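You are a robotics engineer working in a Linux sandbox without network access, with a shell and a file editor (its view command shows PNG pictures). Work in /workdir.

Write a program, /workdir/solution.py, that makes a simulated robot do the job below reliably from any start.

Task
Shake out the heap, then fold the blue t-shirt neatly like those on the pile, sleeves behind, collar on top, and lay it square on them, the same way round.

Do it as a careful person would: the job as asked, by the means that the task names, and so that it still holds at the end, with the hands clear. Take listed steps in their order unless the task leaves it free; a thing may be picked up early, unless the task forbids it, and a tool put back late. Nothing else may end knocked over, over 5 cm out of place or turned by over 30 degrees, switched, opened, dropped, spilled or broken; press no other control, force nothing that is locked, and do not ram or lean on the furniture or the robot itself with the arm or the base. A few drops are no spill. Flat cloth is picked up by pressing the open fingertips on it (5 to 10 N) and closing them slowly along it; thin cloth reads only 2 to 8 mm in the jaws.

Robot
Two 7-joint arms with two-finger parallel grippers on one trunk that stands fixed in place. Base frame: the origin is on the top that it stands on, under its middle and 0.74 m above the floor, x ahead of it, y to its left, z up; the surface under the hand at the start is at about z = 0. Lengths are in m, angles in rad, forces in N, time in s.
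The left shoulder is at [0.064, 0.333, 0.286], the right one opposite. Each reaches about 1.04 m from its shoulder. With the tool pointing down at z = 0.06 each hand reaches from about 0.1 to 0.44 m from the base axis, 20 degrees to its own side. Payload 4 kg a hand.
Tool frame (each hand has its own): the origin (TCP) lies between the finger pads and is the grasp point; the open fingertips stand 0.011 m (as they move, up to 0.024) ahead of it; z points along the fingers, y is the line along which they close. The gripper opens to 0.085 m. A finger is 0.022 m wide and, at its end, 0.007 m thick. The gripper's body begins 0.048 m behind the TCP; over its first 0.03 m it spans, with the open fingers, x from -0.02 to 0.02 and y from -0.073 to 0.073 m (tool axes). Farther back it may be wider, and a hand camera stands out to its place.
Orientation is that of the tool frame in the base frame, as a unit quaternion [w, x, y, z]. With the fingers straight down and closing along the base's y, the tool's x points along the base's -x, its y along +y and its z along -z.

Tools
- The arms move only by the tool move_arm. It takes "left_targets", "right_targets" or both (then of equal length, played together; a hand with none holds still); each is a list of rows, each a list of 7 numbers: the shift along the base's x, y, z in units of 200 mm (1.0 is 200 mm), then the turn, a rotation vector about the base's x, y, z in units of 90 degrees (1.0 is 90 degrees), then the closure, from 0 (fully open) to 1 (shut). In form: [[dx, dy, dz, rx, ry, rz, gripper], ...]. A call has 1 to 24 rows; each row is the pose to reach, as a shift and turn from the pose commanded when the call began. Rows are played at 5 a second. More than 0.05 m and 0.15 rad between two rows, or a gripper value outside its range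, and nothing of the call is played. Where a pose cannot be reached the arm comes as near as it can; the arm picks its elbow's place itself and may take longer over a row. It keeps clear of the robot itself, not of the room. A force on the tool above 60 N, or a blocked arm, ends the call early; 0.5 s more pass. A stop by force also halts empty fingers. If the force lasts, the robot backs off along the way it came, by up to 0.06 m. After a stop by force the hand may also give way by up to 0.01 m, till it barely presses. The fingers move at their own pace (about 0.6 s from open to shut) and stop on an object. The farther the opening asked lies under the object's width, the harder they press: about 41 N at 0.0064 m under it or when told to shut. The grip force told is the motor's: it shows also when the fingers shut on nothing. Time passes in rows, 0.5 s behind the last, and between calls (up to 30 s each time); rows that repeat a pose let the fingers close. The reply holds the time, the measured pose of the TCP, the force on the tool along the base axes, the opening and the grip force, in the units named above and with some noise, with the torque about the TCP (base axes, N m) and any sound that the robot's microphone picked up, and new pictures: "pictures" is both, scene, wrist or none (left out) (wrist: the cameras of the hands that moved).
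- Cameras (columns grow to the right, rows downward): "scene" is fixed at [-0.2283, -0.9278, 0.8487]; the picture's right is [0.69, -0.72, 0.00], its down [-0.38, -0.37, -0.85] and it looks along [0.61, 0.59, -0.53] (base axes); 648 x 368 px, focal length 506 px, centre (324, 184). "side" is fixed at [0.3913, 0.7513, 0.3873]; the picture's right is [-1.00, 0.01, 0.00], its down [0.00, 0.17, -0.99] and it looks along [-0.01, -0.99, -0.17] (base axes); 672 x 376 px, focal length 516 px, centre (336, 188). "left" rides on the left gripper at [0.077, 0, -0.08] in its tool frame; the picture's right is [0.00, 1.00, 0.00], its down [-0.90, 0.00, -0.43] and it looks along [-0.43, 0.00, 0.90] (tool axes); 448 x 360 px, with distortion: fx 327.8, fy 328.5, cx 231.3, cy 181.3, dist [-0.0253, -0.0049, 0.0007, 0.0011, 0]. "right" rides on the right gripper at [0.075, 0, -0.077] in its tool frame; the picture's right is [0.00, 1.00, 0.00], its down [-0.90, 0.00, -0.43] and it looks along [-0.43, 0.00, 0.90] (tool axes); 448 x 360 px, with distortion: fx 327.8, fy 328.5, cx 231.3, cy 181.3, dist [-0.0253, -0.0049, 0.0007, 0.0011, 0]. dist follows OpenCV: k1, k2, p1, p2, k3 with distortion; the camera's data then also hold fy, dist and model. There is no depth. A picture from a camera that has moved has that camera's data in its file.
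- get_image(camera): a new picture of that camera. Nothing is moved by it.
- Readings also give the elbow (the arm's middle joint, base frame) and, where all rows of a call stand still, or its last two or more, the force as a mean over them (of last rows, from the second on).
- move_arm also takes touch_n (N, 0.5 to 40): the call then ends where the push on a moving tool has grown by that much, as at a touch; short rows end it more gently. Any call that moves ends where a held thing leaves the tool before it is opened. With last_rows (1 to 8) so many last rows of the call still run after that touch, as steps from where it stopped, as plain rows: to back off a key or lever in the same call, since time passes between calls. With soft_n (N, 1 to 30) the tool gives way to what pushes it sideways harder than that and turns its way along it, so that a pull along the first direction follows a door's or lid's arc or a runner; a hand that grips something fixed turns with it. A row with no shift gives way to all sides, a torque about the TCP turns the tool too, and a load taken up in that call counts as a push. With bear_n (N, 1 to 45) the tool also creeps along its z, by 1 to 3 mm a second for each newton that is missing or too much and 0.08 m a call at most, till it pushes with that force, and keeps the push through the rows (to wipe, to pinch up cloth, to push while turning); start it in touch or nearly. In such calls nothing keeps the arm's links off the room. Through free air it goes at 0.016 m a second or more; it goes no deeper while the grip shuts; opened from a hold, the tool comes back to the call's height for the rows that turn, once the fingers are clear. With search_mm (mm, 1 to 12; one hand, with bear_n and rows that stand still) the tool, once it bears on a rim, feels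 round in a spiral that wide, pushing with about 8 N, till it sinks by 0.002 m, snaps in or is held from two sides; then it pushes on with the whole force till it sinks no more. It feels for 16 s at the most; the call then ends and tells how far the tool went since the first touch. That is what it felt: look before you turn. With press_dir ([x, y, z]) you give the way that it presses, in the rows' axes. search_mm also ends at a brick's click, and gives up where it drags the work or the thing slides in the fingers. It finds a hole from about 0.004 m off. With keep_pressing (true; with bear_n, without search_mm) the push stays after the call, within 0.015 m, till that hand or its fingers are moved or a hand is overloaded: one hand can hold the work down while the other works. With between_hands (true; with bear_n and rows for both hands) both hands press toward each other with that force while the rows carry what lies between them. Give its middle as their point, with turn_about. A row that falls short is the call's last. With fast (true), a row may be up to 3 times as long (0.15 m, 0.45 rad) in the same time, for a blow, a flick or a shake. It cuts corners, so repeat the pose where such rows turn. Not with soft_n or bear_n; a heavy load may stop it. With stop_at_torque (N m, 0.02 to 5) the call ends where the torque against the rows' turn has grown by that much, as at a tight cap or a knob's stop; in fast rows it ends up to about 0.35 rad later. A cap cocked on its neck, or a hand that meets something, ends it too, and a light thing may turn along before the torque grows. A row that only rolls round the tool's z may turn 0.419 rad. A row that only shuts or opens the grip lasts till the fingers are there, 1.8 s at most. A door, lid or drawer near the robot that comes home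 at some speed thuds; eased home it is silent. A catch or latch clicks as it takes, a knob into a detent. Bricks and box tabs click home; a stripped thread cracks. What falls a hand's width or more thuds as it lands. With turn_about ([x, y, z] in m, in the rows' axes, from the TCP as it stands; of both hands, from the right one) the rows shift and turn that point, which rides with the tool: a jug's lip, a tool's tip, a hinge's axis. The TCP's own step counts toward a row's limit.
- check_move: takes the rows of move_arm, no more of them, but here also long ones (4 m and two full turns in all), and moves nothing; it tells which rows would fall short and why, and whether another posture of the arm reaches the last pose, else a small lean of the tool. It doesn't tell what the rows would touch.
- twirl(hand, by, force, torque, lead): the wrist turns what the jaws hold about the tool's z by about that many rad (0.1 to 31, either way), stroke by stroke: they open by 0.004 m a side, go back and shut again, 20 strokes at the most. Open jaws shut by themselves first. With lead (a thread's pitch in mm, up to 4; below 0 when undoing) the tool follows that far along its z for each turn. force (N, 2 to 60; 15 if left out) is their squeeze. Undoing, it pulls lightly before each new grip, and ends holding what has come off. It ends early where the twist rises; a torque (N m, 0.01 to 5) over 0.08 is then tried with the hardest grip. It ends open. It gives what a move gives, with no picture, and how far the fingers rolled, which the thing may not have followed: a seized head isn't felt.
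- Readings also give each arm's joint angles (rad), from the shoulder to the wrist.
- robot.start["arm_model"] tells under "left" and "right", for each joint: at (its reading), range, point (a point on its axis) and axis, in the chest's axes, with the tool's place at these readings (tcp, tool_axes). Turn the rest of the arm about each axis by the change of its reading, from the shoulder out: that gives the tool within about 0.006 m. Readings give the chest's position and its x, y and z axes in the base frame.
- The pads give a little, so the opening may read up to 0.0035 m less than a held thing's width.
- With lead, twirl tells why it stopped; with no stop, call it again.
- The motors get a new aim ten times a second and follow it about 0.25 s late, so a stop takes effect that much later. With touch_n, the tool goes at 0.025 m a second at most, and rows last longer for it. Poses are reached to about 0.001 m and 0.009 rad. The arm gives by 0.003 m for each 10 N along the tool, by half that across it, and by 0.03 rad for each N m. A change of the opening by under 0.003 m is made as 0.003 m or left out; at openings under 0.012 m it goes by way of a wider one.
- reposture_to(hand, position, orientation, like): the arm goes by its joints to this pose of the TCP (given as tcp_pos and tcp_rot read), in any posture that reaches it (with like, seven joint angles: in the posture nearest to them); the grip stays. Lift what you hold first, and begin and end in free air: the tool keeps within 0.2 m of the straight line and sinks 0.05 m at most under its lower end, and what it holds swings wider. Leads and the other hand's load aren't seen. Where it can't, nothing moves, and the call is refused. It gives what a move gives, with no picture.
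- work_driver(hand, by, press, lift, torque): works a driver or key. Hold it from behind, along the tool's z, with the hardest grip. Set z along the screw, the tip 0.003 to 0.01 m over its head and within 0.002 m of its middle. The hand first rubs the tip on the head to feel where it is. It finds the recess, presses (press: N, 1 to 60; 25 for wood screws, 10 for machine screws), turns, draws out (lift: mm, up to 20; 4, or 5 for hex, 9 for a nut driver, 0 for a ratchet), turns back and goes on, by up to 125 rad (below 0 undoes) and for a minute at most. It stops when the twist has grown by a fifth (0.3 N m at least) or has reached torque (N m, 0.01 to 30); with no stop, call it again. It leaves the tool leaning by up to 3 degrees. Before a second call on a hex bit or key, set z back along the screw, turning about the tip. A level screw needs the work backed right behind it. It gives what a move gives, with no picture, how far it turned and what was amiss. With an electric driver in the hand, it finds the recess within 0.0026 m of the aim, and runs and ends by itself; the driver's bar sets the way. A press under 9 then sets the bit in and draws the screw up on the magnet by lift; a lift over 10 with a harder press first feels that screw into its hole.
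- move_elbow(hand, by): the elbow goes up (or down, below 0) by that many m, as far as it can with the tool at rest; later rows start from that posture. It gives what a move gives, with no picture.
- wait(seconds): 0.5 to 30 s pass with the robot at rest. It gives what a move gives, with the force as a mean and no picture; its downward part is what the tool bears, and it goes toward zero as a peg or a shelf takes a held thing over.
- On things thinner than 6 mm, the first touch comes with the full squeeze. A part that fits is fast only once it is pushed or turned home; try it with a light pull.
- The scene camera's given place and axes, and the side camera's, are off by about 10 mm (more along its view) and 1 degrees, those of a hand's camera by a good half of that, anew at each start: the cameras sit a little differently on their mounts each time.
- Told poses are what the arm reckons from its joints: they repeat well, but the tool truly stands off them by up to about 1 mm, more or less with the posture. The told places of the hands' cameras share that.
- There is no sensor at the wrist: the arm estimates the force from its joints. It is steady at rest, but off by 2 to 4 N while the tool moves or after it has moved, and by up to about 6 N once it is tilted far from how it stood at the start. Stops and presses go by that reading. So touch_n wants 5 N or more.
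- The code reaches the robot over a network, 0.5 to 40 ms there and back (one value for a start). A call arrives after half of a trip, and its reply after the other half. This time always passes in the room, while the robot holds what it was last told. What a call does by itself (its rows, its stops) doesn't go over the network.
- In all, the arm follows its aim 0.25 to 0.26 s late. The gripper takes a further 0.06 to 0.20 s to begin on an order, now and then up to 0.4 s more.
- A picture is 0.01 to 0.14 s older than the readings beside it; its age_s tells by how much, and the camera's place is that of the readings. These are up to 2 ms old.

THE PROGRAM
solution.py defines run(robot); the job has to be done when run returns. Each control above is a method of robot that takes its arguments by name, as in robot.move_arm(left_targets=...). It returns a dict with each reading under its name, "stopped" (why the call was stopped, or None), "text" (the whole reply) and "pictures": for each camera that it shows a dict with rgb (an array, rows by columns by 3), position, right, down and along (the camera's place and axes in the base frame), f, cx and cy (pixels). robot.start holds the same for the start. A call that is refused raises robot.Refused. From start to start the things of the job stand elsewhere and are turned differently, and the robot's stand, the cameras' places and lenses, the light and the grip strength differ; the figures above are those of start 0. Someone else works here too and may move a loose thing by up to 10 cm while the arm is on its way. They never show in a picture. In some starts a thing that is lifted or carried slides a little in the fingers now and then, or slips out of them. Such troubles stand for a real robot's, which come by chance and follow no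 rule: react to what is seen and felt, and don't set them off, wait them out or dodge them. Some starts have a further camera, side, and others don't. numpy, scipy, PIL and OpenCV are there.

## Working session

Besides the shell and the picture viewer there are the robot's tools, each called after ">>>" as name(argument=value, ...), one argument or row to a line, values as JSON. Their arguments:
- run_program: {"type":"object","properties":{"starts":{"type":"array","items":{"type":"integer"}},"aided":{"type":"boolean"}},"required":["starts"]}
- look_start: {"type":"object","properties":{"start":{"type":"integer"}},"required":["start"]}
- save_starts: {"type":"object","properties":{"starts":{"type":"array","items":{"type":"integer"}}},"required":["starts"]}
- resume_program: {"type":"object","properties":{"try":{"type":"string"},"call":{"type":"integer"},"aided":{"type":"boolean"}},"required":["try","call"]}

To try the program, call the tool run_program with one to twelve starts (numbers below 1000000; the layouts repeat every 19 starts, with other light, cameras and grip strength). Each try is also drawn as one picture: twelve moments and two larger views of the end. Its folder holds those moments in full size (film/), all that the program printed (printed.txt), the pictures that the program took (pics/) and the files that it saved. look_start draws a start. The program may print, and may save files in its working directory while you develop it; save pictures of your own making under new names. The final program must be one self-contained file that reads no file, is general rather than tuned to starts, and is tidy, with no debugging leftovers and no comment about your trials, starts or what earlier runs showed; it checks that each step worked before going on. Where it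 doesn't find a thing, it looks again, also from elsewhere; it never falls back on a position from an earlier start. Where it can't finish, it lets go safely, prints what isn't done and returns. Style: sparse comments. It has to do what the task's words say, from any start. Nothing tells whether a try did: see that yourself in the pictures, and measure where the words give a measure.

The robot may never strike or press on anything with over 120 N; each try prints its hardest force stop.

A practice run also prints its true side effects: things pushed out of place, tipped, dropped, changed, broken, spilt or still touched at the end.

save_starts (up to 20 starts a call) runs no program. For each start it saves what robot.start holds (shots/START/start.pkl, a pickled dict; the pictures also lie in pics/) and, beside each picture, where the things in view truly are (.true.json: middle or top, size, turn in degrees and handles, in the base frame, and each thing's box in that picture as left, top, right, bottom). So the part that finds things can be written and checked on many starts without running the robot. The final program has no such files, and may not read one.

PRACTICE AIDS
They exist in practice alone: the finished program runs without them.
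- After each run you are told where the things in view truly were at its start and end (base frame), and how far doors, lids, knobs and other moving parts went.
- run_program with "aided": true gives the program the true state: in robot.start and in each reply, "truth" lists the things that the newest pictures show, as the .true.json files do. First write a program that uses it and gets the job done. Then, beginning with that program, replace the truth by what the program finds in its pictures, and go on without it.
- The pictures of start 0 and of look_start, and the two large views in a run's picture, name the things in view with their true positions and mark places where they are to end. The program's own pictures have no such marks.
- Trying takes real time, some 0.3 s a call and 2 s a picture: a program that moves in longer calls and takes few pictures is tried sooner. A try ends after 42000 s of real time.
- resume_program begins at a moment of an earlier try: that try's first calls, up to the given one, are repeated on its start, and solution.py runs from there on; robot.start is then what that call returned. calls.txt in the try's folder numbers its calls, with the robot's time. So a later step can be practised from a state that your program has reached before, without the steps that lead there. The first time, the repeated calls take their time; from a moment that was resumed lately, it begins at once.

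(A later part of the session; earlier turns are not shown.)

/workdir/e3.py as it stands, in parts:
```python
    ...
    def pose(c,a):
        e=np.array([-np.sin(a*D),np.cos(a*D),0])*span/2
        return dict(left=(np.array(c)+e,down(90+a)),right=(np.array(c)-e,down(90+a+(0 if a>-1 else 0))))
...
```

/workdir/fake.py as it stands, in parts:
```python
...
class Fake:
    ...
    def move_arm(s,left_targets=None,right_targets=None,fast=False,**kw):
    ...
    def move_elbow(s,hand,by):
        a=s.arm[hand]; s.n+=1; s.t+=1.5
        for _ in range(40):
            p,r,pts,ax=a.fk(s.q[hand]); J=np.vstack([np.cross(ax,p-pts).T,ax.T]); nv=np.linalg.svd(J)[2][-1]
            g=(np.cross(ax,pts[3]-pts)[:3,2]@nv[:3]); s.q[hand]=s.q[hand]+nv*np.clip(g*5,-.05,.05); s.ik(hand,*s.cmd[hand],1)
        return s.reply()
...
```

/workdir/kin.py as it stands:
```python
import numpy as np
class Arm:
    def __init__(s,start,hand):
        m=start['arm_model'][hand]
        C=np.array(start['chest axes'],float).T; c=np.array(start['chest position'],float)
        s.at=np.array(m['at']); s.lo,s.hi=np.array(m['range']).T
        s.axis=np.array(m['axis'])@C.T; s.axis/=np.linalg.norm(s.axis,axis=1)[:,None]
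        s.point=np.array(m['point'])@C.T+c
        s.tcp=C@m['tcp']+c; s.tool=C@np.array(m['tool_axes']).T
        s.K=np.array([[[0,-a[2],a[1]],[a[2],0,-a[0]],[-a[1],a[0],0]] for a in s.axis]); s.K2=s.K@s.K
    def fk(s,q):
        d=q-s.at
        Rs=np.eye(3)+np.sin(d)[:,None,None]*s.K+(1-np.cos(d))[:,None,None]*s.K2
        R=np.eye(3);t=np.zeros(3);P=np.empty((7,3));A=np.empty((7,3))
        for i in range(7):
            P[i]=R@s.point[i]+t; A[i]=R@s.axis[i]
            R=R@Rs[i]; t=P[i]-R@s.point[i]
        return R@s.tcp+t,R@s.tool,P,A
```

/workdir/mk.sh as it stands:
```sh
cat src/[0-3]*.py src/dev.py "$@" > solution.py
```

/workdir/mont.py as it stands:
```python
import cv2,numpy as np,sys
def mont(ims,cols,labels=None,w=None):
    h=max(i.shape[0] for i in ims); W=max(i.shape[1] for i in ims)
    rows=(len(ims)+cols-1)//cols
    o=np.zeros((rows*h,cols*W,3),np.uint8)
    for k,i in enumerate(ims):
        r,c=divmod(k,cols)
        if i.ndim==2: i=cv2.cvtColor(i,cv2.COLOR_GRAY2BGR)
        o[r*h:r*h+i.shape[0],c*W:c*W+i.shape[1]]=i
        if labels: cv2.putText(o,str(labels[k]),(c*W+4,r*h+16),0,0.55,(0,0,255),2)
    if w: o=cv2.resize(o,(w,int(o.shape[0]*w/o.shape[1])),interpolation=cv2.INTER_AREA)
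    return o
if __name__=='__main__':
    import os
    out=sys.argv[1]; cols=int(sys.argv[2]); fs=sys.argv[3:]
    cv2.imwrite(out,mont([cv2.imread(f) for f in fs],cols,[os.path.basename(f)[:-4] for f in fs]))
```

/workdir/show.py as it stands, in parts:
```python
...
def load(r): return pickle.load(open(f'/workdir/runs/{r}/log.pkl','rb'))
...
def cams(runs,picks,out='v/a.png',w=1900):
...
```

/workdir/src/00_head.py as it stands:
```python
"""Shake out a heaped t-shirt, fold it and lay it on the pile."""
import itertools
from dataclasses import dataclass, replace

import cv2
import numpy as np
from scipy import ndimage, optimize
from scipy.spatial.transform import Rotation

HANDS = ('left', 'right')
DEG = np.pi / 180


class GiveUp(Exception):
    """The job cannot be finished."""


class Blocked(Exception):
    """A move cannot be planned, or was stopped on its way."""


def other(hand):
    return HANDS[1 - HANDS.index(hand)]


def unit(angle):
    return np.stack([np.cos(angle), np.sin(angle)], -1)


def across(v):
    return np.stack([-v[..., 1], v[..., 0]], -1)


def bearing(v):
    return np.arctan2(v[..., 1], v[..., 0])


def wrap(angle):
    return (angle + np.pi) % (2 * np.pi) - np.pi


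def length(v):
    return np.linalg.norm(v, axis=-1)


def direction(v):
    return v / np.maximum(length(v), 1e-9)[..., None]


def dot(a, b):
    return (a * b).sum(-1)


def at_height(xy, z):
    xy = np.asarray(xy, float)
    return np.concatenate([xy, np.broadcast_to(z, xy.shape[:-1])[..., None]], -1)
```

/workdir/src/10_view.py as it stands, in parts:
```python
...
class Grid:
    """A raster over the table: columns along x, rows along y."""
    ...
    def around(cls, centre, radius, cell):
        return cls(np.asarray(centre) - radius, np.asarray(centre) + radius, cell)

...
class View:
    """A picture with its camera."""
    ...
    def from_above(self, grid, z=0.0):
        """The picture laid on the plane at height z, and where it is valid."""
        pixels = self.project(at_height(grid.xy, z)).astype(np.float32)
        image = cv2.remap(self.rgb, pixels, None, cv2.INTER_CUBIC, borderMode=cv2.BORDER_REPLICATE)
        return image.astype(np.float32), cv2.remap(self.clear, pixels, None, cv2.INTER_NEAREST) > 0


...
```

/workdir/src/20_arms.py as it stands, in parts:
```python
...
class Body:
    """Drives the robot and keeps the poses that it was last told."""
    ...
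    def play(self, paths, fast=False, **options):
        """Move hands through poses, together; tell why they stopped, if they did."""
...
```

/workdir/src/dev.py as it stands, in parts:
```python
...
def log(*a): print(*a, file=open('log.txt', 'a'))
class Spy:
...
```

View /workdir/v/a.png

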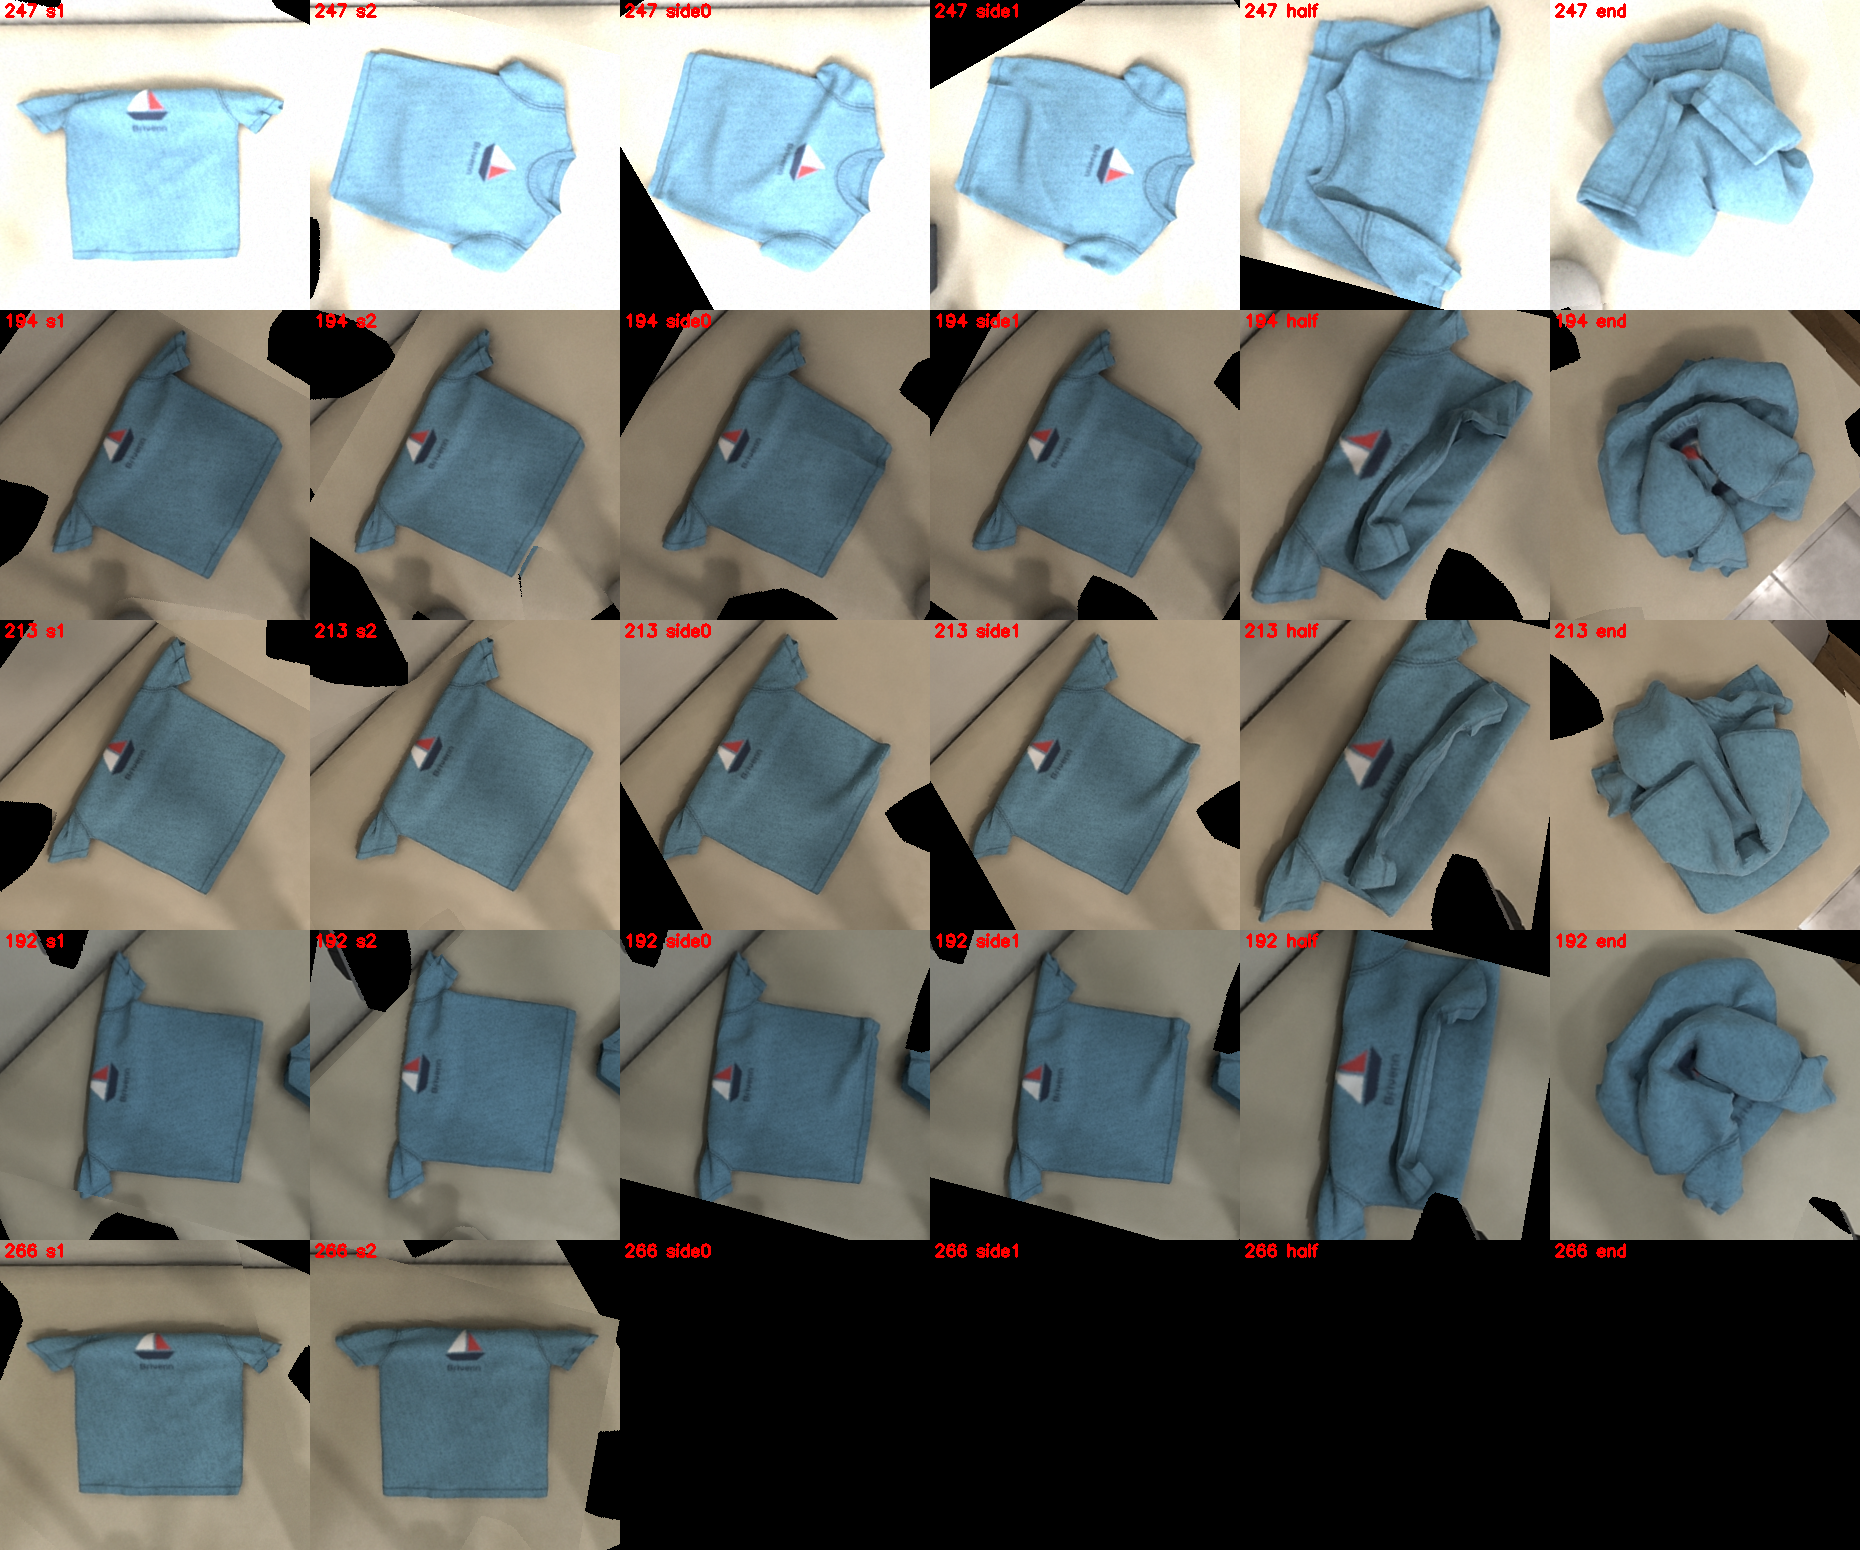

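View /workdir/v/b.png

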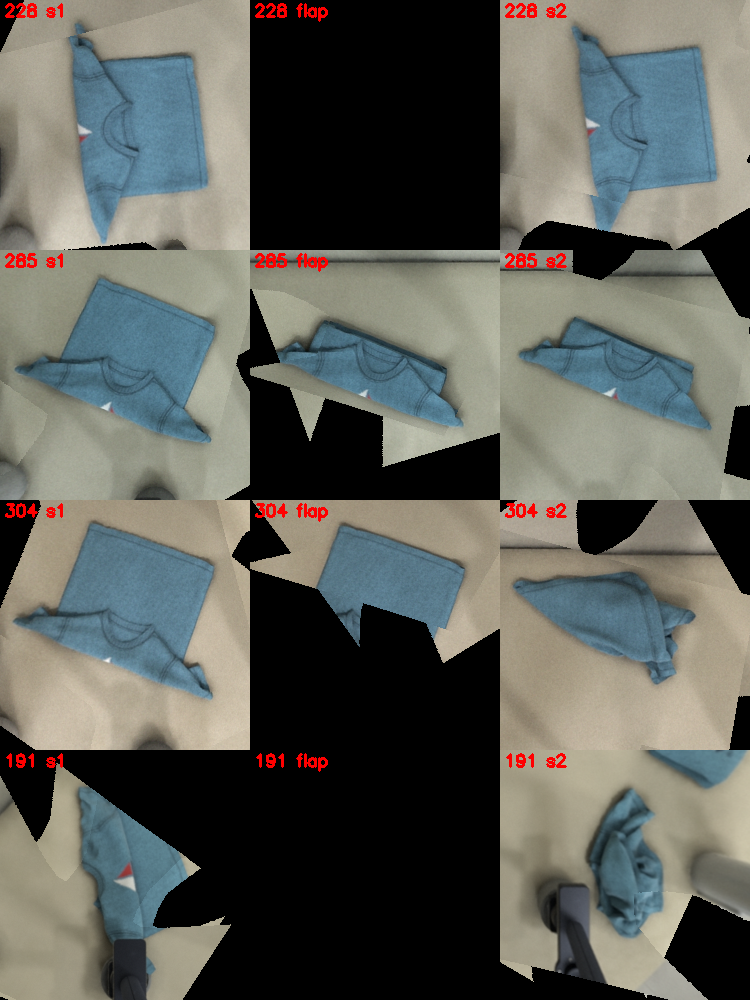

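```bash
cd /workdir; python3 -c "
from show import *
cams(['009_start247'],[('s2hang','scene'),('s2hang','side'),('s2','right')],w=1700)"; grep -h "PLAN" runs/009_start{194,192,191}/log.txt | cut -c1-80; for r in 190 209 197; do tail -n 3 runs/009_start$r/log.txt | cut -c1-260; done; sed -n 1,32p runs/009_start247/log.txt | cut -c1-215
```

```text
PLAN s1 ('left', 'right') cost 0.2 strain 0.0 pitch [-0.  0.]
PLAN s2 ('left', 'right') cost 1.2 strain 0.8 pitch [ -0. -18.]
PLAN side0 ('right', 'left') cost 4902.4 strain 16626.3 pitch [-17.  -0.]
PLAN side1 ('right', 'left') cost 4261.4 strain 14472.8 pitch [-0.  6.]
PLAN half ('left', 'right') cost 0.1 strain 0.0 pitch [10. 10.]
PLAN carry ('right',) cost 0.0 strain 0.0 pitch [0. 0.]
PLAN s1 ('left', 'right') cost 1.4 strain 0.8 pitch [ 1. -1.]
PLAN s2 ('left', 'right') cost 0.6 strain 0.0 pitch [-5. 14.]
PLAN side0 ('right', 'left') cost 4454.1 strain 11867.7 pitch [15. -0.]
PLAN side1 ('right', 'left') cost 3569.5 strain 12269.5 pitch [34. -8.]
PLAN half ('left', 'right') cost 0.0 strain 0.0 pitch [10. 10.]
PLAN carry ('right',) cost 0.0 strain 0.0 pitch [0. 0.]
PLAN s1 ('right', 'left') cost 5.9 strain 13.2 pitch [15. 11.]
PLAN s2 ('left', 'right') cost 0.7 strain 0.0 pitch [-8. 14.]
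PLAN s2 ('left', 'right') cost 0.0 strain 0.0 pitch [-2.  1.]
#21 t=61.7 move_arm r23 9.7s/22 | l [ 0.252 -0.052  0.133] F[-1  0  1] w0.0293 q[ 1.8  0.7  1.   1.9 -0.7  1.  -1. ] | r [0.458 0.078 0.132] F[0 1 1] w0.0288 q[ 1.   0.8  0.4  1.3 -0.3  1.1  0. ] 
REFUSED reposture_to it found no way there; nothing moved
PLAN s2 ('left', 'right') cost 0.0 strain 0.0 pitch [0. 0.]
#21 t=52.6 move_arm r20 7.7s/22 | l [ 0.23  -0.05   0.132] F[0 0 1] w0.0308 q[ 1.6  0.5  0.6  1.9 -0.4  0.9 -1.3] | r [0.446 0.07  0.132] F[-1  1  0] w0.0304 q[ 1.   0.8  0.4  1.4 -0.3  1.1 -0.1] 
REFUSED reposture_to it found no way there; nothing moved
#1 t=13.0 move_arm r24 13.0s/21 | l [ 0.454 -0.123  0.22 ] F[-1  0  0] w0.0464 q[ 1.1  0.6  0.3  1.3 -0.2  1.1 -0.5] | r [ 0.637 -0.198  0.222] F[-1  0  0] w0.0472 q[ 0.4  0.7  0.3  1.2 -0.2  1.3 -0.6] 
#2 t=16.1 move_arm r5 3.1s/7 | l [ 0.467 -0.178  0.132] F[-1  0  0] w0.0413 q[ 1.4  1.1  1.1  1.  -0.8  1.4 -0.8] | r [ 0.657 -0.138  0.132] F[-1  1  0] w0.0403 q[ 0.4  0.9  0.2  1.1 -0.1  1.1 -0.3] 
REFUSED reposture_to it found no way there; nothing moved
cost 0.929462376913804 Frame(hem=array([0.22, 0.  ]), axis=array([1., 0.])) 1 Frame(hem=array([0.45 , 0.306]), axis=array([-0.259, -0.966]))
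PLAN s1 ('left', 'right') cost 0.0 strain 0.0 pitch [0. 0.]
#1 t=15.2 move_arm r24 15.2s/32 | l [ 0.467 -0.108  0.222] F[ 0 -1  2] w0.0583 q[ 1.   0.8  0.4  1.  -0.3  1.4 -0.7] | r [ 0.49  -0.391  0.219] F[0 0 0] w0.0572 q[ 0.3  0.4  0.6  1.7 -0.3  1.1 -1.7] 
#2 t=19.0 move_arm r14 3.8s/10 | l [ 0.465 -0.158  0.131] F[-2 -2  0] w0.0405 q[ 1.2  1.   0.8  1.  -0.6  1.4 -2.5] | r [ 0.518 -0.342  0.131] F[1 1 0] w0.0392 q[ 0.3  0.6  0.4  1.7 -0.3  0.9 -1.3] 
#3 t=21.7 reposture r0 2.7s/7 | l [ 0.465 -0.158  0.131] F[-2 -1  0] w0.0405 q[ 0.9  0.9  0.   1.  -0.   1.2 -2.8] 
#4 t=23.0 move_elbo r0 1.3s/3 | r [ 0.518 -0.343  0.131] F[0 0 0] w0.0392 q[ 0.1  0.6  0.2  1.7 -0.1  0.9 -1.4]  right hand out of reach, approached as far as the arm can: row 1
#5 t=24.1 move_arm r3 1.1s/17 | l [ 0.466 -0.159  0.025] F[ 1 -2  5] w0.0405 q[ 0.9  1.   0.   1.1 -0.   1.  -2.8] | r [ 0.518 -0.343  0.025] F[-1  2  9] w0.0397 q[ 0.1  0.7  0.2  1.8 -0.2  0.6 -1.4] 
#6 t=30.8 move_arm r3 6.7s/236 | l [ 0.465 -0.16   0.027] F[-1 -1  5] w0.0043 q[ 0.9  1.   0.   1.1 -0.   1.  -2.8] | r [ 0.519 -0.343  0.026] F[-3  1 10] w0.0043 q[ 0.1  0.7  0.2  1.8 -0.2  0.6 -1.3] 
#7 t=34.7 move_arm r16 3.9s/138 | l [0.2   0.21  0.364] F[ 0 -1  0] w0.0043 q[ 0.7 -0.3  0.   1.9  0.   1.5 -2.3] | r [ 0.2   -0.209  0.364] F[0 3 0] w0.0043 q[ 0.5 -0.3 -0.1  1.9 -0.   1.5 -2.2] 
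#8 t=36.6 move_arm r5 1.9s/63 fast | l [0.2   0.21  0.364] F[ 0 -2  0] w0.0043 q[ 0.7 -0.3  0.   1.9  0.   1.5 -2.3] | r [ 0.2   -0.209  0.364] F[1 2 0] w0.0043 q[ 0.5 -0.3 -0.1  1.9 -0.   1.5 -2.2] 
#11 t=39.3 move_arm r10 2.7s/77 | l [0.489 0.21  0.035] F[-1 -1  1] w0.0043 q[ 0.4  0.7  0.2  1.8 -0.2  0.6 -1.6] | r [ 0.49  -0.209  0.036] F[-2  1 -1] w0.0043 q[ 0.3  0.7  0.   1.8 -0.   0.6 -1.8] 
#12 t=40.4 move_arm r1 1.1s/20 | l [0.49  0.21  0.037] F[ 0 -1  1] w0.0351 q[ 0.4  0.7  0.2  1.9 -0.2  0.6 -1.6] | r [ 0.49  -0.21   0.037] F[ 0  1 -1] w0.0351 q[ 0.3  0.7  0.   1.8 -0.   0.6 -1.8] 
#13 t=41.4 move_arm r2 1.0s/13 | l [0.489 0.21  0.127] F[0 0 0] w0.0351 q[ 0.4  0.5  0.2  1.8 -0.2  0.8 -1.7] | r [ 0.49  -0.21   0.127] F[ 1  2 -1] w0.0351 q[ 0.3  0.5  0.   1.8 -0.   0.8 -1.8] 
#14 t=45.3 move_arm r13 3.9s/10 | l [0.297 0.516 0.244] F[ 0 -2 -1] w0.0000 q[-0.3  0.1  0.3  2.  -0.   1.1  0. ] | r [ 0.344 -0.063  0.451] F[-1  1  1] w0.0853 q[ 0.8  0.3  0.   1.1  0.   1.9 -2.6] 
#16 t=50.5 move_arm r19 5.2s/13 | l [0.297 0.516 0.244] F[-1 -2 -1] w0.0000 q[-0.3  0.1  0.3  2.  -0.   1.1  0. ] | r [ 0.338 -0.012  0.451] F[0 0 0] w0.0853 q[ 0.7  0.1 -0.3  1.4  0.1  1.4 -0.4] 
LOOK s1 [[0.245, 0.135, 0.005], [0.245, -0.143, 0.009], [0.501, -0.215, 0.006], [0.506, 0.206, 0.009]] [0.455, -0.009, 0.002] 0.74 0.033
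PLAN s2 ('right', 'left') cost 1.0 strain 0.1 pitch [-1.  0.]
#20 t=54.4 move_arm r14 3.9s/9 | l [0.232 0.119 0.131] F[0 1 1] w0.0400 q[ 1.   0.2  0.1  2.3 -0.   0.6 -2.4] | r [ 0.231 -0.128  0.131] F[0 1 1] w0.0397 q[ 0.6  0.2 -0.3  2.3  0.1  0.6  0.6] 
#21 t=55.5 move_arm r3 1.1s/10 | l [0.233 0.119 0.024] F[0 0 7] w0.0408 q[ 0.9  0.6  0.1  2.4 -0.1  0.2 -2.3] | r [ 0.233 -0.127  0.024] F[ 0  1 10] w0.0405 q[ 0.8  0.6 -0.1  2.4  0.3  0.2  0.4] 
#22 t=56.7 move_arm r3 1.2s/22 | l [0.214 0.119 0.026] F[ 3 -1 10] w0.0008 q[ 1.   0.5  0.1  2.5 -0.1  0.2 -2.4] | r [ 0.214 -0.127  0.026] F[3 2 9] w0.0019 q[ 0.9  0.5 -0.1  2.5  0.3  0.1  0.3] 
#23 t=60.8 move_arm r18 4.1s/91 | l [ 0.465 -0.112  0.458] F[-2  1 -2] w0.0008 q[ 0.8  0.7 -0.   0.5  0.   1.8 -0.6] | r [ 0.224 -0.051  0.459] F[0 0 0] w0.0016 q[ 0.5  0.  -0.5  1.3  0.   1.7 -1.3] 
#24 t=63.1 move_arm r5 2.3s/41 fast | l [ 0.463 -0.113  0.458] F[ 0  0 -2] w0.0008 q[ 0.8  0.6 -0.   0.5  0.   1.8 -0.6] | r [ 0.223 -0.051  0.459] F[0 1 0] w0.0016 q[ 0.5  0.  -0.5  1.4  0.   1.7 -1.3] 
#27 t=67.4 move_arm r14 4.3s/66 | l [0.561 0.257 0.035] F[ 0 -2  0] w0.0008 q[ 0.1  0.7 -0.1  2.  -0.   0.2  0.2] | r [0.322 0.32  0.036] F[0 1 0] w0.0016 q[ 1.1  1.2 -0.4  0.8  0.4  1.1 -1.6] 
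#28 t=68.5 move_arm r3 1.1s/15 | l [0.569 0.274 0.027] F[-1 -1  6] w0.0405 q[ 0.   0.7 -0.1  2.   0.   0.2  0.2] | r [0.329 0.339 0.026] F[ 0 -1  4] w0.0408 q[ 1.1  1.3 -0.4  0.6  0.4  1.2 -1.6] 
#29 t=70.3 move_arm r2 1.8s/13 | l [0.566 0.277 0.111] F[ 0 -1  0] w0.0400 q[ 0.   0.5 -0.1  1.9  0.   0.4  0.2] | r [0.327 0.339 0.113] F[0 2 2] w0.0408 q[ 1.1  1.2 -0.4  0.5  0.4  1.4 -1.6] 
#30 t=73.8 move_arm r14 3.5s/8 | l [0.295 0.516 0.243] F[ 2 -1  1] w0.0000 q[-0.5  0.1  0.2  2.  -0.   1.1  0. ] | r [0.376 0.129 0.45 ] F[-1  1  1] w0.0853 q[ 1.   0.6 -0.3  0.6  0.5  1.9 -1.4] 
#32 t=78.3 move_arm r19 4.5s/12 | l [0.296 0.515 0.243] F[ 1 -1  1] w0.0000 q[-0.5  0.1  0.2  2.  -0.   1.1  0. ] | r [0.413 0.101 0.449] F[0 2 1] w0.0853 q[ 0.5  0.7 -0.9  0.6  0.3  1.9  1. ] 
#33 t=81.1 reposture r0 2.8s/7 | r [0.413 0.1   0.45 ] F[-1  1 -1] w0.0853 q[ 0.7  0.6 -0.1  0.6 -0.2  1.9  1.2] 
LOOK s2 [[0.556, 0.255, 0.002], [0.342, 0.31, 0.002], [0.233, 0.059, 0.003], [0.49, -0.009, 0.001]] [0.34, -0.069, 0.002] 0.91 0.024
PLAN side0 ('left', 'right') cost 1012.3 strain 3749.6 pitch [-2. 25.]
#37 t=84.7 move_arm r10 3.6s/8 | l [0.34  0.286 0.131] F[-1  0  0] w0.0405 q[ 0.   0.2 -0.2  2.3  0.1  0.6  0.1] | r [0.502 0.    0.133] F[-2  1  0] w0.0405 q[0.9 0.6 0.  1.7 0.6 0.7 1.6] 
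#38 t=86.6 move_arm r3 1.9s/24 | l [0.341 0.285 0.025] F[ 0 -1  8] w0.0400 q[ 0.1  0.6 -0.   2.4  0.2  0.1 -0. ] | r [0.503 0.    0.028] F[-1  0 11] w0.0405 q[0.9 0.8 0.1 1.7 0.7 0.5 1.4] 
```

View /workdir/v/a.png

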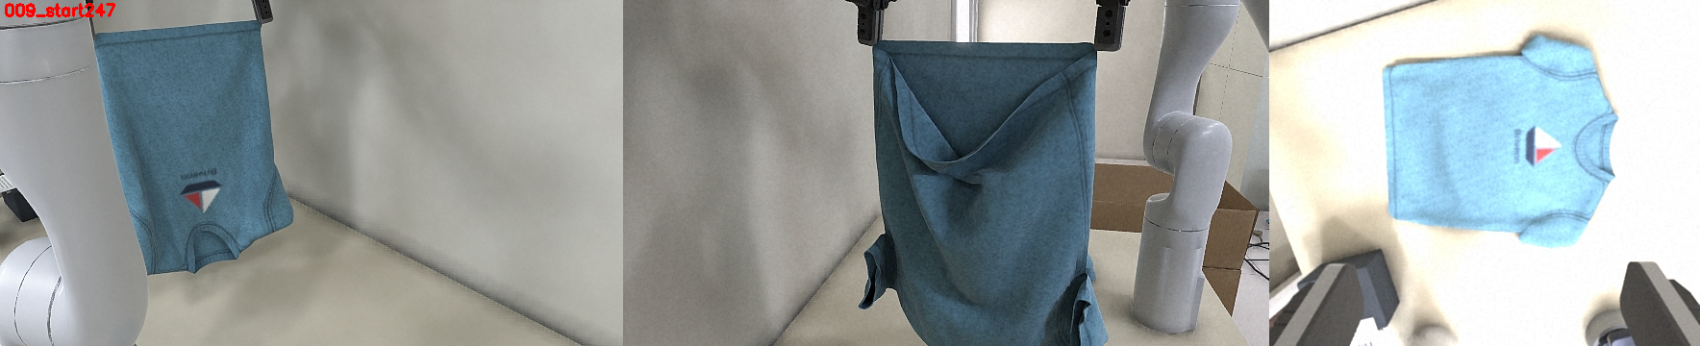

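```bash
cd /workdir; cat > t8.py <<'E'
from show import *
import glob
for r in sorted(glob.glob('runs/009*')):
    C=pickle.load(open(r+'/calls.pkl','rb')); out=[]
    for (n0,k0,r0),(n,k,rr) in zip(C,C[1:]):
        if n=='move_arm' and 'right_targets' in k and k['right_targets'][-1][6]==1 and r0['right_grip_width']>.015 and r0['right_tcp_pos'][2]<.05 and len(k['right_targets'])<5:
            out.append('w%.3f %.1fs F%d,%d>%.1f,%.1f'%(r0['right_grip_width'],rr['time_s']-r0['time_s'],r0['left_contact_force'][2],r0['right_contact_force'][2],rr['left_grip_width']*1e3,rr['right_grip_width']*1e3))
    print(r[14:],' | '.join(out))
L=load('004_start0'); print([(l['cam'],l['name'],np.round(l['pic']['position'],2).tolist()) for l in L if l['cam'] in HANDS])
ims=[]
for l in L:
    if l['cam'] in HANDS:
        g=Grid.around((.48,-.26),.14,.0005); a,ok=View(l['pic']).from_above(g,.008)
        if ok.mean()>.9: ims.append(np.ascontiguousarray(np.clip(a*ok[...,None],0,255).astype('u1').transpose(1,0,2)[::-1,::-1,::-1]))
cv2.imwrite('v/a.png',mont(ims[:6],3))
E
python3 t8.py
```

```text
190 w0.040 6.9s F8,8>4.0,4.0
191 w0.041 6.6s F8,6>4.0,3.6 | w0.030 1.1s F9,9>0.0,1.1
192 w0.040 6.5s F7,3>5.5,4.3 | w0.040 6.5s F10,5>3.1,4.3 | w0.040 1.1s F1,2>4.3,4.8 | w0.061 2.7s F1,6>0.0,8.9
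194 w0.040 6.8s F6,6>5.3,4.3 | w0.031 1.2s F9,13>0.0,4.0 | w0.051 1.6s F-1,15>2.6,3.6 | w0.044 6.7s F-1,4>0.0,8.3
197 
209 w0.041 1.2s F10,5>4.3,4.3
213 w0.041 5.8s F5,8>4.3,4.3 | w0.050 6.1s F3,8>2.8,6.4 | w0.040 1.4s F2,5>4.3,4.1 | w0.062 1.7s F0,6>0.0,6.0
228 w0.042 5.8s F6,7>4.4,4.4 | w0.030 0.9s F8,8>0.0,0.0
247 w0.040 6.7s F5,8>4.3,4.3 | w0.041 1.2s F7,10>0.8,1.9 | w0.041 6.6s F8,11>4.9,6.5 | w0.026 1.7s F8,15>5.1,4.3 | w0.040 1.7s F5,7>1.9,3.5 | w0.051 3.3s F1,1>0.0,4.3
266 w0.039 2.2s F5,8>3.6,4.4 | w0.025 0.9s F11,13>0.0,0.0 | w0.026 1.4s F9,5>0.0,2.4
285 w0.041 6.7s F6,8>4.8,4.0 | w0.030 1.7s F3,2>2.4,3.2 | w0.031 1.1s F9,9>0.0,0.0
304 w0.041 6.4s F6,7>4.5,3.9 | w0.030 1.1s F1,0>0.0,0.0 | w0.030 1.2s F6,4>1.1,0.0
[('left', None, [0.3, 0.2, 0.55]), ('right', None, [0.26, -0.5, 0.5]), ('right', None, [0.42, -0.26, 0.45]), ('right', None, [0.39, -0.26, 0.28]), ('left', None, [0.34, 0.45, 0.4])]
```

View /workdir/v/a.png

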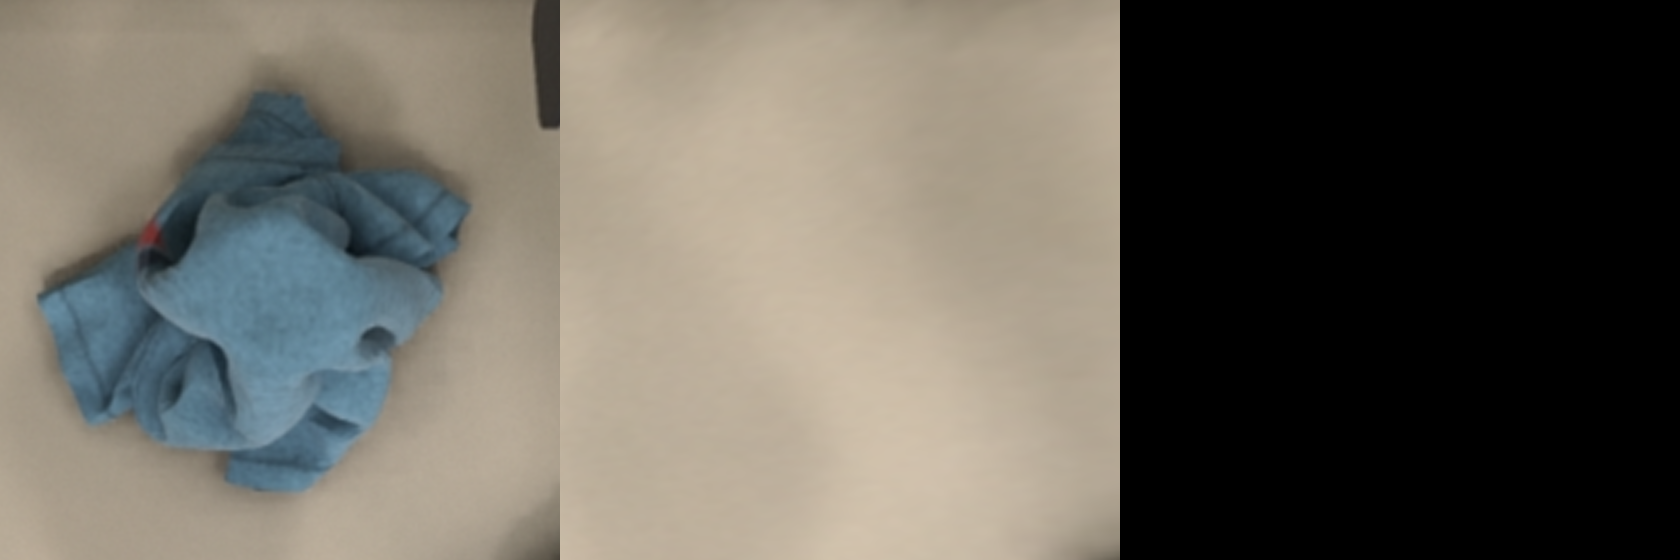

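```bash
cd /workdir; cat > t9.py <<'E'
import pickle,glob,numpy as np,re
from kin import Arm
np.set_printoptions(precision=3,suppress=True,linewidth=200)
def chain(a,q):
    p,R,P,A=a.fk(np.array(q)); return [(P[1],P[3]),(P[3],P[5]),(P[5],p-R[:,2]*.14),(p-R[:,2]*.14,p-R[:,2]*.04),(p+R@[.08,0,-.09],)*2]
N=['up','fore','wr','hand','cam']; t=np.linspace(0,1,15)[:,None]
ok=np.ones((5,5)); seen=set()
for r in sorted(glob.glob('runs/009*')):
    s=pickle.load(open('shots/%d/start.pkl'%(int(r.split('start')[1])%19),'rb')); arms={h:Arm(s,h) for h in('left','right')}
    for i,(n,k,rr) in enumerate(pickle.load(open(r+'/calls.pkl','rb'))):
        c=[chain(arms[h],rr[h+'_joint angles']) for h in arms]
        D=np.array([[np.linalg.norm((a+t*(b-a))[:,None]-(e+t*(f-e))[None],axis=2).min() for e,f in c[1]] for a,b in c[0]])
        if 'other arm' in rr['text']:
            o=np.argsort(D.ravel())[:3]; m=' '.join('%s-%s %.3f'%(N[j//5],N[j%5],D.ravel()[j]) for j in o)
            key=(r,o[0],round(D.min(),2))
            if key not in seen: print(r[14:],i,m,set(re.findall(r'\((?:row \d+: )?([^;)]*other arm)',rr['text']))); seen.add(key)
        else: ok=np.minimum(ok,D)
print(ok)
E
python3 t9.py;  grep -h "stopped\|reach" runs/009_start{191,213,228,285,304,266}/log.txt | grep -v "move_elbo\|other arm\|touch_n" | sed 's/F\[[^]]*\]//g' | cut -c1-360
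```

```text
191 9 fore-wr 0.086 fore-fore 0.094 wr-wr 0.099 {'the arm would meet the other arm'}
191 10 fore-wr 0.082 fore-fore 0.092 wr-wr 0.095 {'the arm would meet the other arm'}
192 13 fore-fore 0.100 wr-fore 0.100 wr-wr 0.100 {'the arm would meet the other arm'}
192 15 wr-wr 0.098 fore-fore 0.098 wr-fore 0.098 {'the arm would meet the other arm'}
192 16 hand-wr 0.093 wr-wr 0.093 hand-hand 0.094 {'the arm would meet the other arm'}
192 18 hand-hand 0.076 hand-wr 0.082 wr-wr 0.102 {'the arm would meet the other arm'}
192 19 hand-hand 0.086 hand-wr 0.094 wr-wr 0.109 {'hand on the other arm'}
192 33 wr-hand 0.122 hand-hand 0.122 wr-wr 0.123 {'arm near the other arm'}
192 35 wr-wr 0.093 wr-hand 0.093 hand-hand 0.098 {'the arm would meet the other arm'}
194 13 wr-hand 0.085 hand-hand 0.085 wr-wr 0.085 {'the arm would meet the other arm'}
194 15 hand-hand 0.085 wr-hand 0.085 wr-wr 0.086 {'hand on the other arm', 'the arm would meet the other arm'}
194 16 hand-hand 0.083 wr-hand 0.084 wr-wr 0.085 {'the arm would meet the other arm'}
194 32 cam-hand 0.074 hand-hand 0.122 cam-wr 0.130 {'arm near the other arm'}
194 33 cam-hand 0.050 hand-hand 0.096 wr-hand 0.107 {'the arm would meet the other arm'}
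213 14 fore-fore 0.092 wr-fore 0.097 fore-wr 0.098 {'the arm would meet the other arm'}
213 19 wr-hand 0.105 hand-hand 0.105 wr-wr 0.106 {'the arm would meet the other arm'}
213 20 hand-hand 0.086 wr-hand 0.088 wr-wr 0.094 {'the arm would meet the other arm'}
213 21 hand-hand 0.085 wr-hand 0.093 wr-wr 0.099 {'the arm would meet the other arm'}
213 36 fore-fore 0.134 hand-hand 0.135 fore-wr 0.149 {'arm near the other arm'}
213 38 fore-wr 0.069 fore-fore 0.081 cam-hand 0.111 {'the arm would meet the other arm'}
[[0.234 0.105 0.105 0.203 0.173]
 [0.099 0.079 0.069 0.141 0.168]
 [0.115 0.088 0.085 0.085 0.125]
 [0.165 0.162 0.093 0.085 0.119]
 [0.143 0.203 0.117 0.051 0.08 ]]
#9 t=23.7 move_arm r12 2.4s/72 | l [0.434 0.09  0.123]  w0.0040 q[0.7 0.5 0.  1.8 0.2 0.8 2.1] | r [ 0.036 -0.     0.145]  w0.0036 q[ 1.3  0.4 -0.1  2.  -0.3  0.9  2.1]  right hand out of reach, approached as far as the arm can: row 9 (row 9: the arm would meet the robot's body; short by 0.034 m and 0.07 rad)
#21 t=41.4 move_arm r17 3.9s/84 | l [0.034 0.118 0.453]  w0.0000 q[ 1.  -0.3 -0.4  1.6 -0.1  1.8  0.2] | r [ 0.023 -0.127  0.453]  w0.0000 q[ 1.4 -0.2 -0.2  1.6 -0.   1.8 -0.1] stopped in row 17 (right hand): the held thing left the tool; the commanded pose is now the measured one stopped in row 17 (right hand): the held thing left the tool; the commanded po
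#45 t=98.5 move_arm r21 0.8s/19 | l [0.276 0.109 0.024]  w0.0028 q[ 0.9  0.6  0.2  2.3 -0.4  0.3  0.2] | r [ 0.469 -0.261  0.027]  w0.0043 q[ 0.1  0.7 -0.2  2.   0.2  0.5  2.2] stopped in row 2 (left hand): the force on the tool passed its limit at 81 N (the readings are from after the stop); the commanded pose is now the measured one stops so far: 4, the ha
```

```bash
cd /workdir; cat > t10.py <<'E'
import pickle,glob,numpy as np,re
from fake import *
np.set_printoptions(precision=2,suppress=True,linewidth=200)
W=pickle.load(open('walls.pkl','rb')); rows=[]
for r in sorted(glob.glob('runs/009*')):
    sid=int(r.split('start')[1]); f=Fake(sid); prev=f.start; wall=[]
    for i,(n,k,rr) in enumerate(pickle.load(open(r+'/calls.pkl','rb'))):
        wall.append(W[sid%19][1]-np.array(rr['left_elbow'][:2])@W[sid%19][0])
        if n=='move_arm' and not rr['stopped'] and 'reach' not in rr['text']:
            for h in f.arm: f.q[h]=np.array(prev[h+'_joint angles']); f.cmd[h]=f.arm[h].fk(f.q[h])[:2]
            try: f.move_arm(**k)
            except AssertionError: prev=rr; continue
            for h in f.arm:
                if h+'_targets' in k:
                    a=f.arm[h]; P=a.fk(np.array(rr[h+'_joint angles']))[2]; Q=a.fk(f.q[h])[2]
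                    nrm=np.cross(P[5]-P[1],[0,0,1]); nrm/=np.linalg.norm(nrm)
                    rows.append((sid,i,h=='left',len(k[h+'_targets']),(P[3]-P[1])@nrm,(Q[3]-P[1])@nrm))
        prev=rr
    print(sid,'min left elbow-wall %.3f'%min(wall),end='; ')
R=np.array(rows); b=R[R[:,3]>8]; print('\n',len(b),'real sd',b[:,4].std(),'max',abs(b[:,4]).max(),'pred err sd',(b[:,4]-b[:,5]).std(),np.percentile(abs(b[:,4]-b[:,5]),[50,90,99])*100, np.polyfit(b[:,5],b[:,4],1))
print(b[np.argsort(-abs(b[:,4]))[:10]])
E
python3 t10.py
```

```text
190 min left elbow-wall 0.354; 191 min left elbow-wall 0.095; 192 min left elbow-wall 0.129; 194 min left elbow-wall 0.079; 197 min left elbow-wall 0.236; 209 min left elbow-wall 0.355; 213 min left elbow-wall 0.077; 228 min left elbow-wall 0.316; 247 min left elbow-wall 0.274; 266 min left elbow-wall 0.314; 285 min left elbow-wall 0.277; 304 min left elbow-wall 0.278; 
 278 real sd 0.05756587578895754 max 0.3041094105880772 pred err sd 0.027271731359547177 [ 0.13  1.81 14.73] [0.87 0.  ]
[[213.    43.     1.    17.     0.3    0.31]
 [247.    57.     0.    17.     0.3    0.3 ]
 [213.    63.     0.    17.     0.27   0.26]
 [194.    58.     0.    17.     0.22   0.21]
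 [192.    64.     0.    17.     0.21   0.2 ]
 [228.     6.     0.    17.    -0.17  -0.15]
 [190.    14.     1.    23.     0.16  -0.07]
 [192.    10.     1.    14.     0.16   0.16]
 [192.    49.     1.    16.     0.15   0.04]
 [304.     1.     1.    14.     0.14   0.14]]
```

```bash
cd /workdir; cat > e6.py <<'E'
def run(robot):
    r=Spy(robot); b=Body(r)
    b.play({'left':np.array([.45,.2,.3,b.pose['left'][3],0,0,0])})
    for k in range(2): r.move_arm(left_targets=[[0,0,0,0,0,(i+1)*.26*(1-2*k),1] for i in range(5)]); log(r.last['left_elbow'])
    r.move_arm(left_targets=[[0,0,0,0,0,(i+1)*.09,1] for i in range(14)]); log(r.last['left_elbow'])
    r.move_elbow(hand='left',by=.2); log(r.last['left_elbow'])
    r.move_elbow(hand='left',by=.02); log(r.last['left_elbow'])
    r.check_move(left_targets=[[0,0,-1,0,0,0,1],[-2,-1,-1,0,0,0,1],[0,-3,0,0,0,0,1]],right_targets=[[0,0,0,0,0,0,1]]*3)
    r.check_move(left_targets=[[0,0,-1,0,0,0,1],[0,-.3,-1,0,0,0,1]],right_targets=[[0,0,0,0,0,0,1]]*2)
E
sh mk.sh e6.py
```

```text
(no output)
```

>>> run_program(
  starts=[0],
  aided=true,
)

```text
start 0: the program ran to its end; ended at 13 s after 8 calls; force stops 0; side effects: none; picture: runs/010_start0/film.png
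truly, at the start (base frame, m): blue t-shirt middle [0.473, -0.26, 0.034], its own corners (two of the hem, then the upper outer ends) [[0.379, -0.24, 0.002], [0.455, -0.294, 0.001], [0.518, -0.349, 0.001], [0.475, -0.156, 0.001]], the middle of its top edge [0.579, -0.256, 0.009], 24% lying open; folded blue t-shirt middle [0.261, -0.486, 0.03], turned -77.0 degrees; folded blue t-shirt middle [0.254, -0.479, 0.01], turned -80.0 degrees
truly, at the end (base frame, m): blue t-shirt middle [0.473, -0.26, 0.034], its own corners (two of the hem, then the upper outer ends) [[0.379, -0.24, 0.002], [0.455, -0.294, 0.001], [0.518, -0.349, 0.001], [0.475, -0.156, 0.001]], the middle of its top edge [0.579, -0.256, 0.009], 24% lying open; folded blue t-shirt middle [0.261, -0.486, 0.03], turned -77.0 degrees; folded blue t-shirt middle [0.254, -0.479, 0.01], turned -80.0 degrees; label feeder middle [0.216, 0.42, 0.038], turned -90.0 degrees
```

```bash
cd /workdir; cut -c1-700 runs/010_start0/log.txt
```

```text
#1 t=2.5 move_arm r6 2.5s/6 | l [0.451 0.2   0.324] F[-2  0  0] w0.0000 q[ 0.5  0.2  0.2  1.5 -0.1  1.4  2.9] 
#2 t=5.5 move_arm r5 3.0s/8 | l [0.449 0.201 0.324] F[-1  0  0] w0.0000 q[ 1.2  0.5  1.5  1.6 -0.5  1.5  1.3] 
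[0.1421, 0.1341, 0.6488]
#3 t=7.6 move_arm r5 2.1s/6 | l [0.451 0.2   0.324] F[-1  1  0] w0.0000 q[ 0.3  0.2 -0.1  1.5  0.   1.4  2.8] 
[0.1612, 0.3091, 0.6941]
#4 t=10.9 move_arm r14 3.3s/7 | l [0.45  0.2   0.324] F[-2 -1  0] w0.0000 q[ 0.5  0.2  0.2  1.5 -0.   1.4  0.9] 
[0.154, 0.2901, 0.694]
#5 t=11.7 move_elbo r0 0.8s/2 | l [0.45  0.2   0.324] F[-2 -1  0] w0.0000 q[ 0.5  0.2  0.2  1.5 -0.   1.4  0.9]  left hand out of reach, approached as far as the arm can: row 1
[0.154, 0.2901, 0.694]
#6 t=12.5 move_elbo r0 0.8s/2 | l [0.45  0.2   0.324] F[-2 -1  0] w0.0000 q[ 0.5  0.2  0.2  1.5 -0.   1.4  0.9] 
[0.154, 0.2901, 0.694]
check left hand would fall short: row 2, 3 (row 2: the arm would meet the robot's body; short by 0.006 m and 0.0 rad; no clear posture reaches the last pose from here)
check every row is in reach
```

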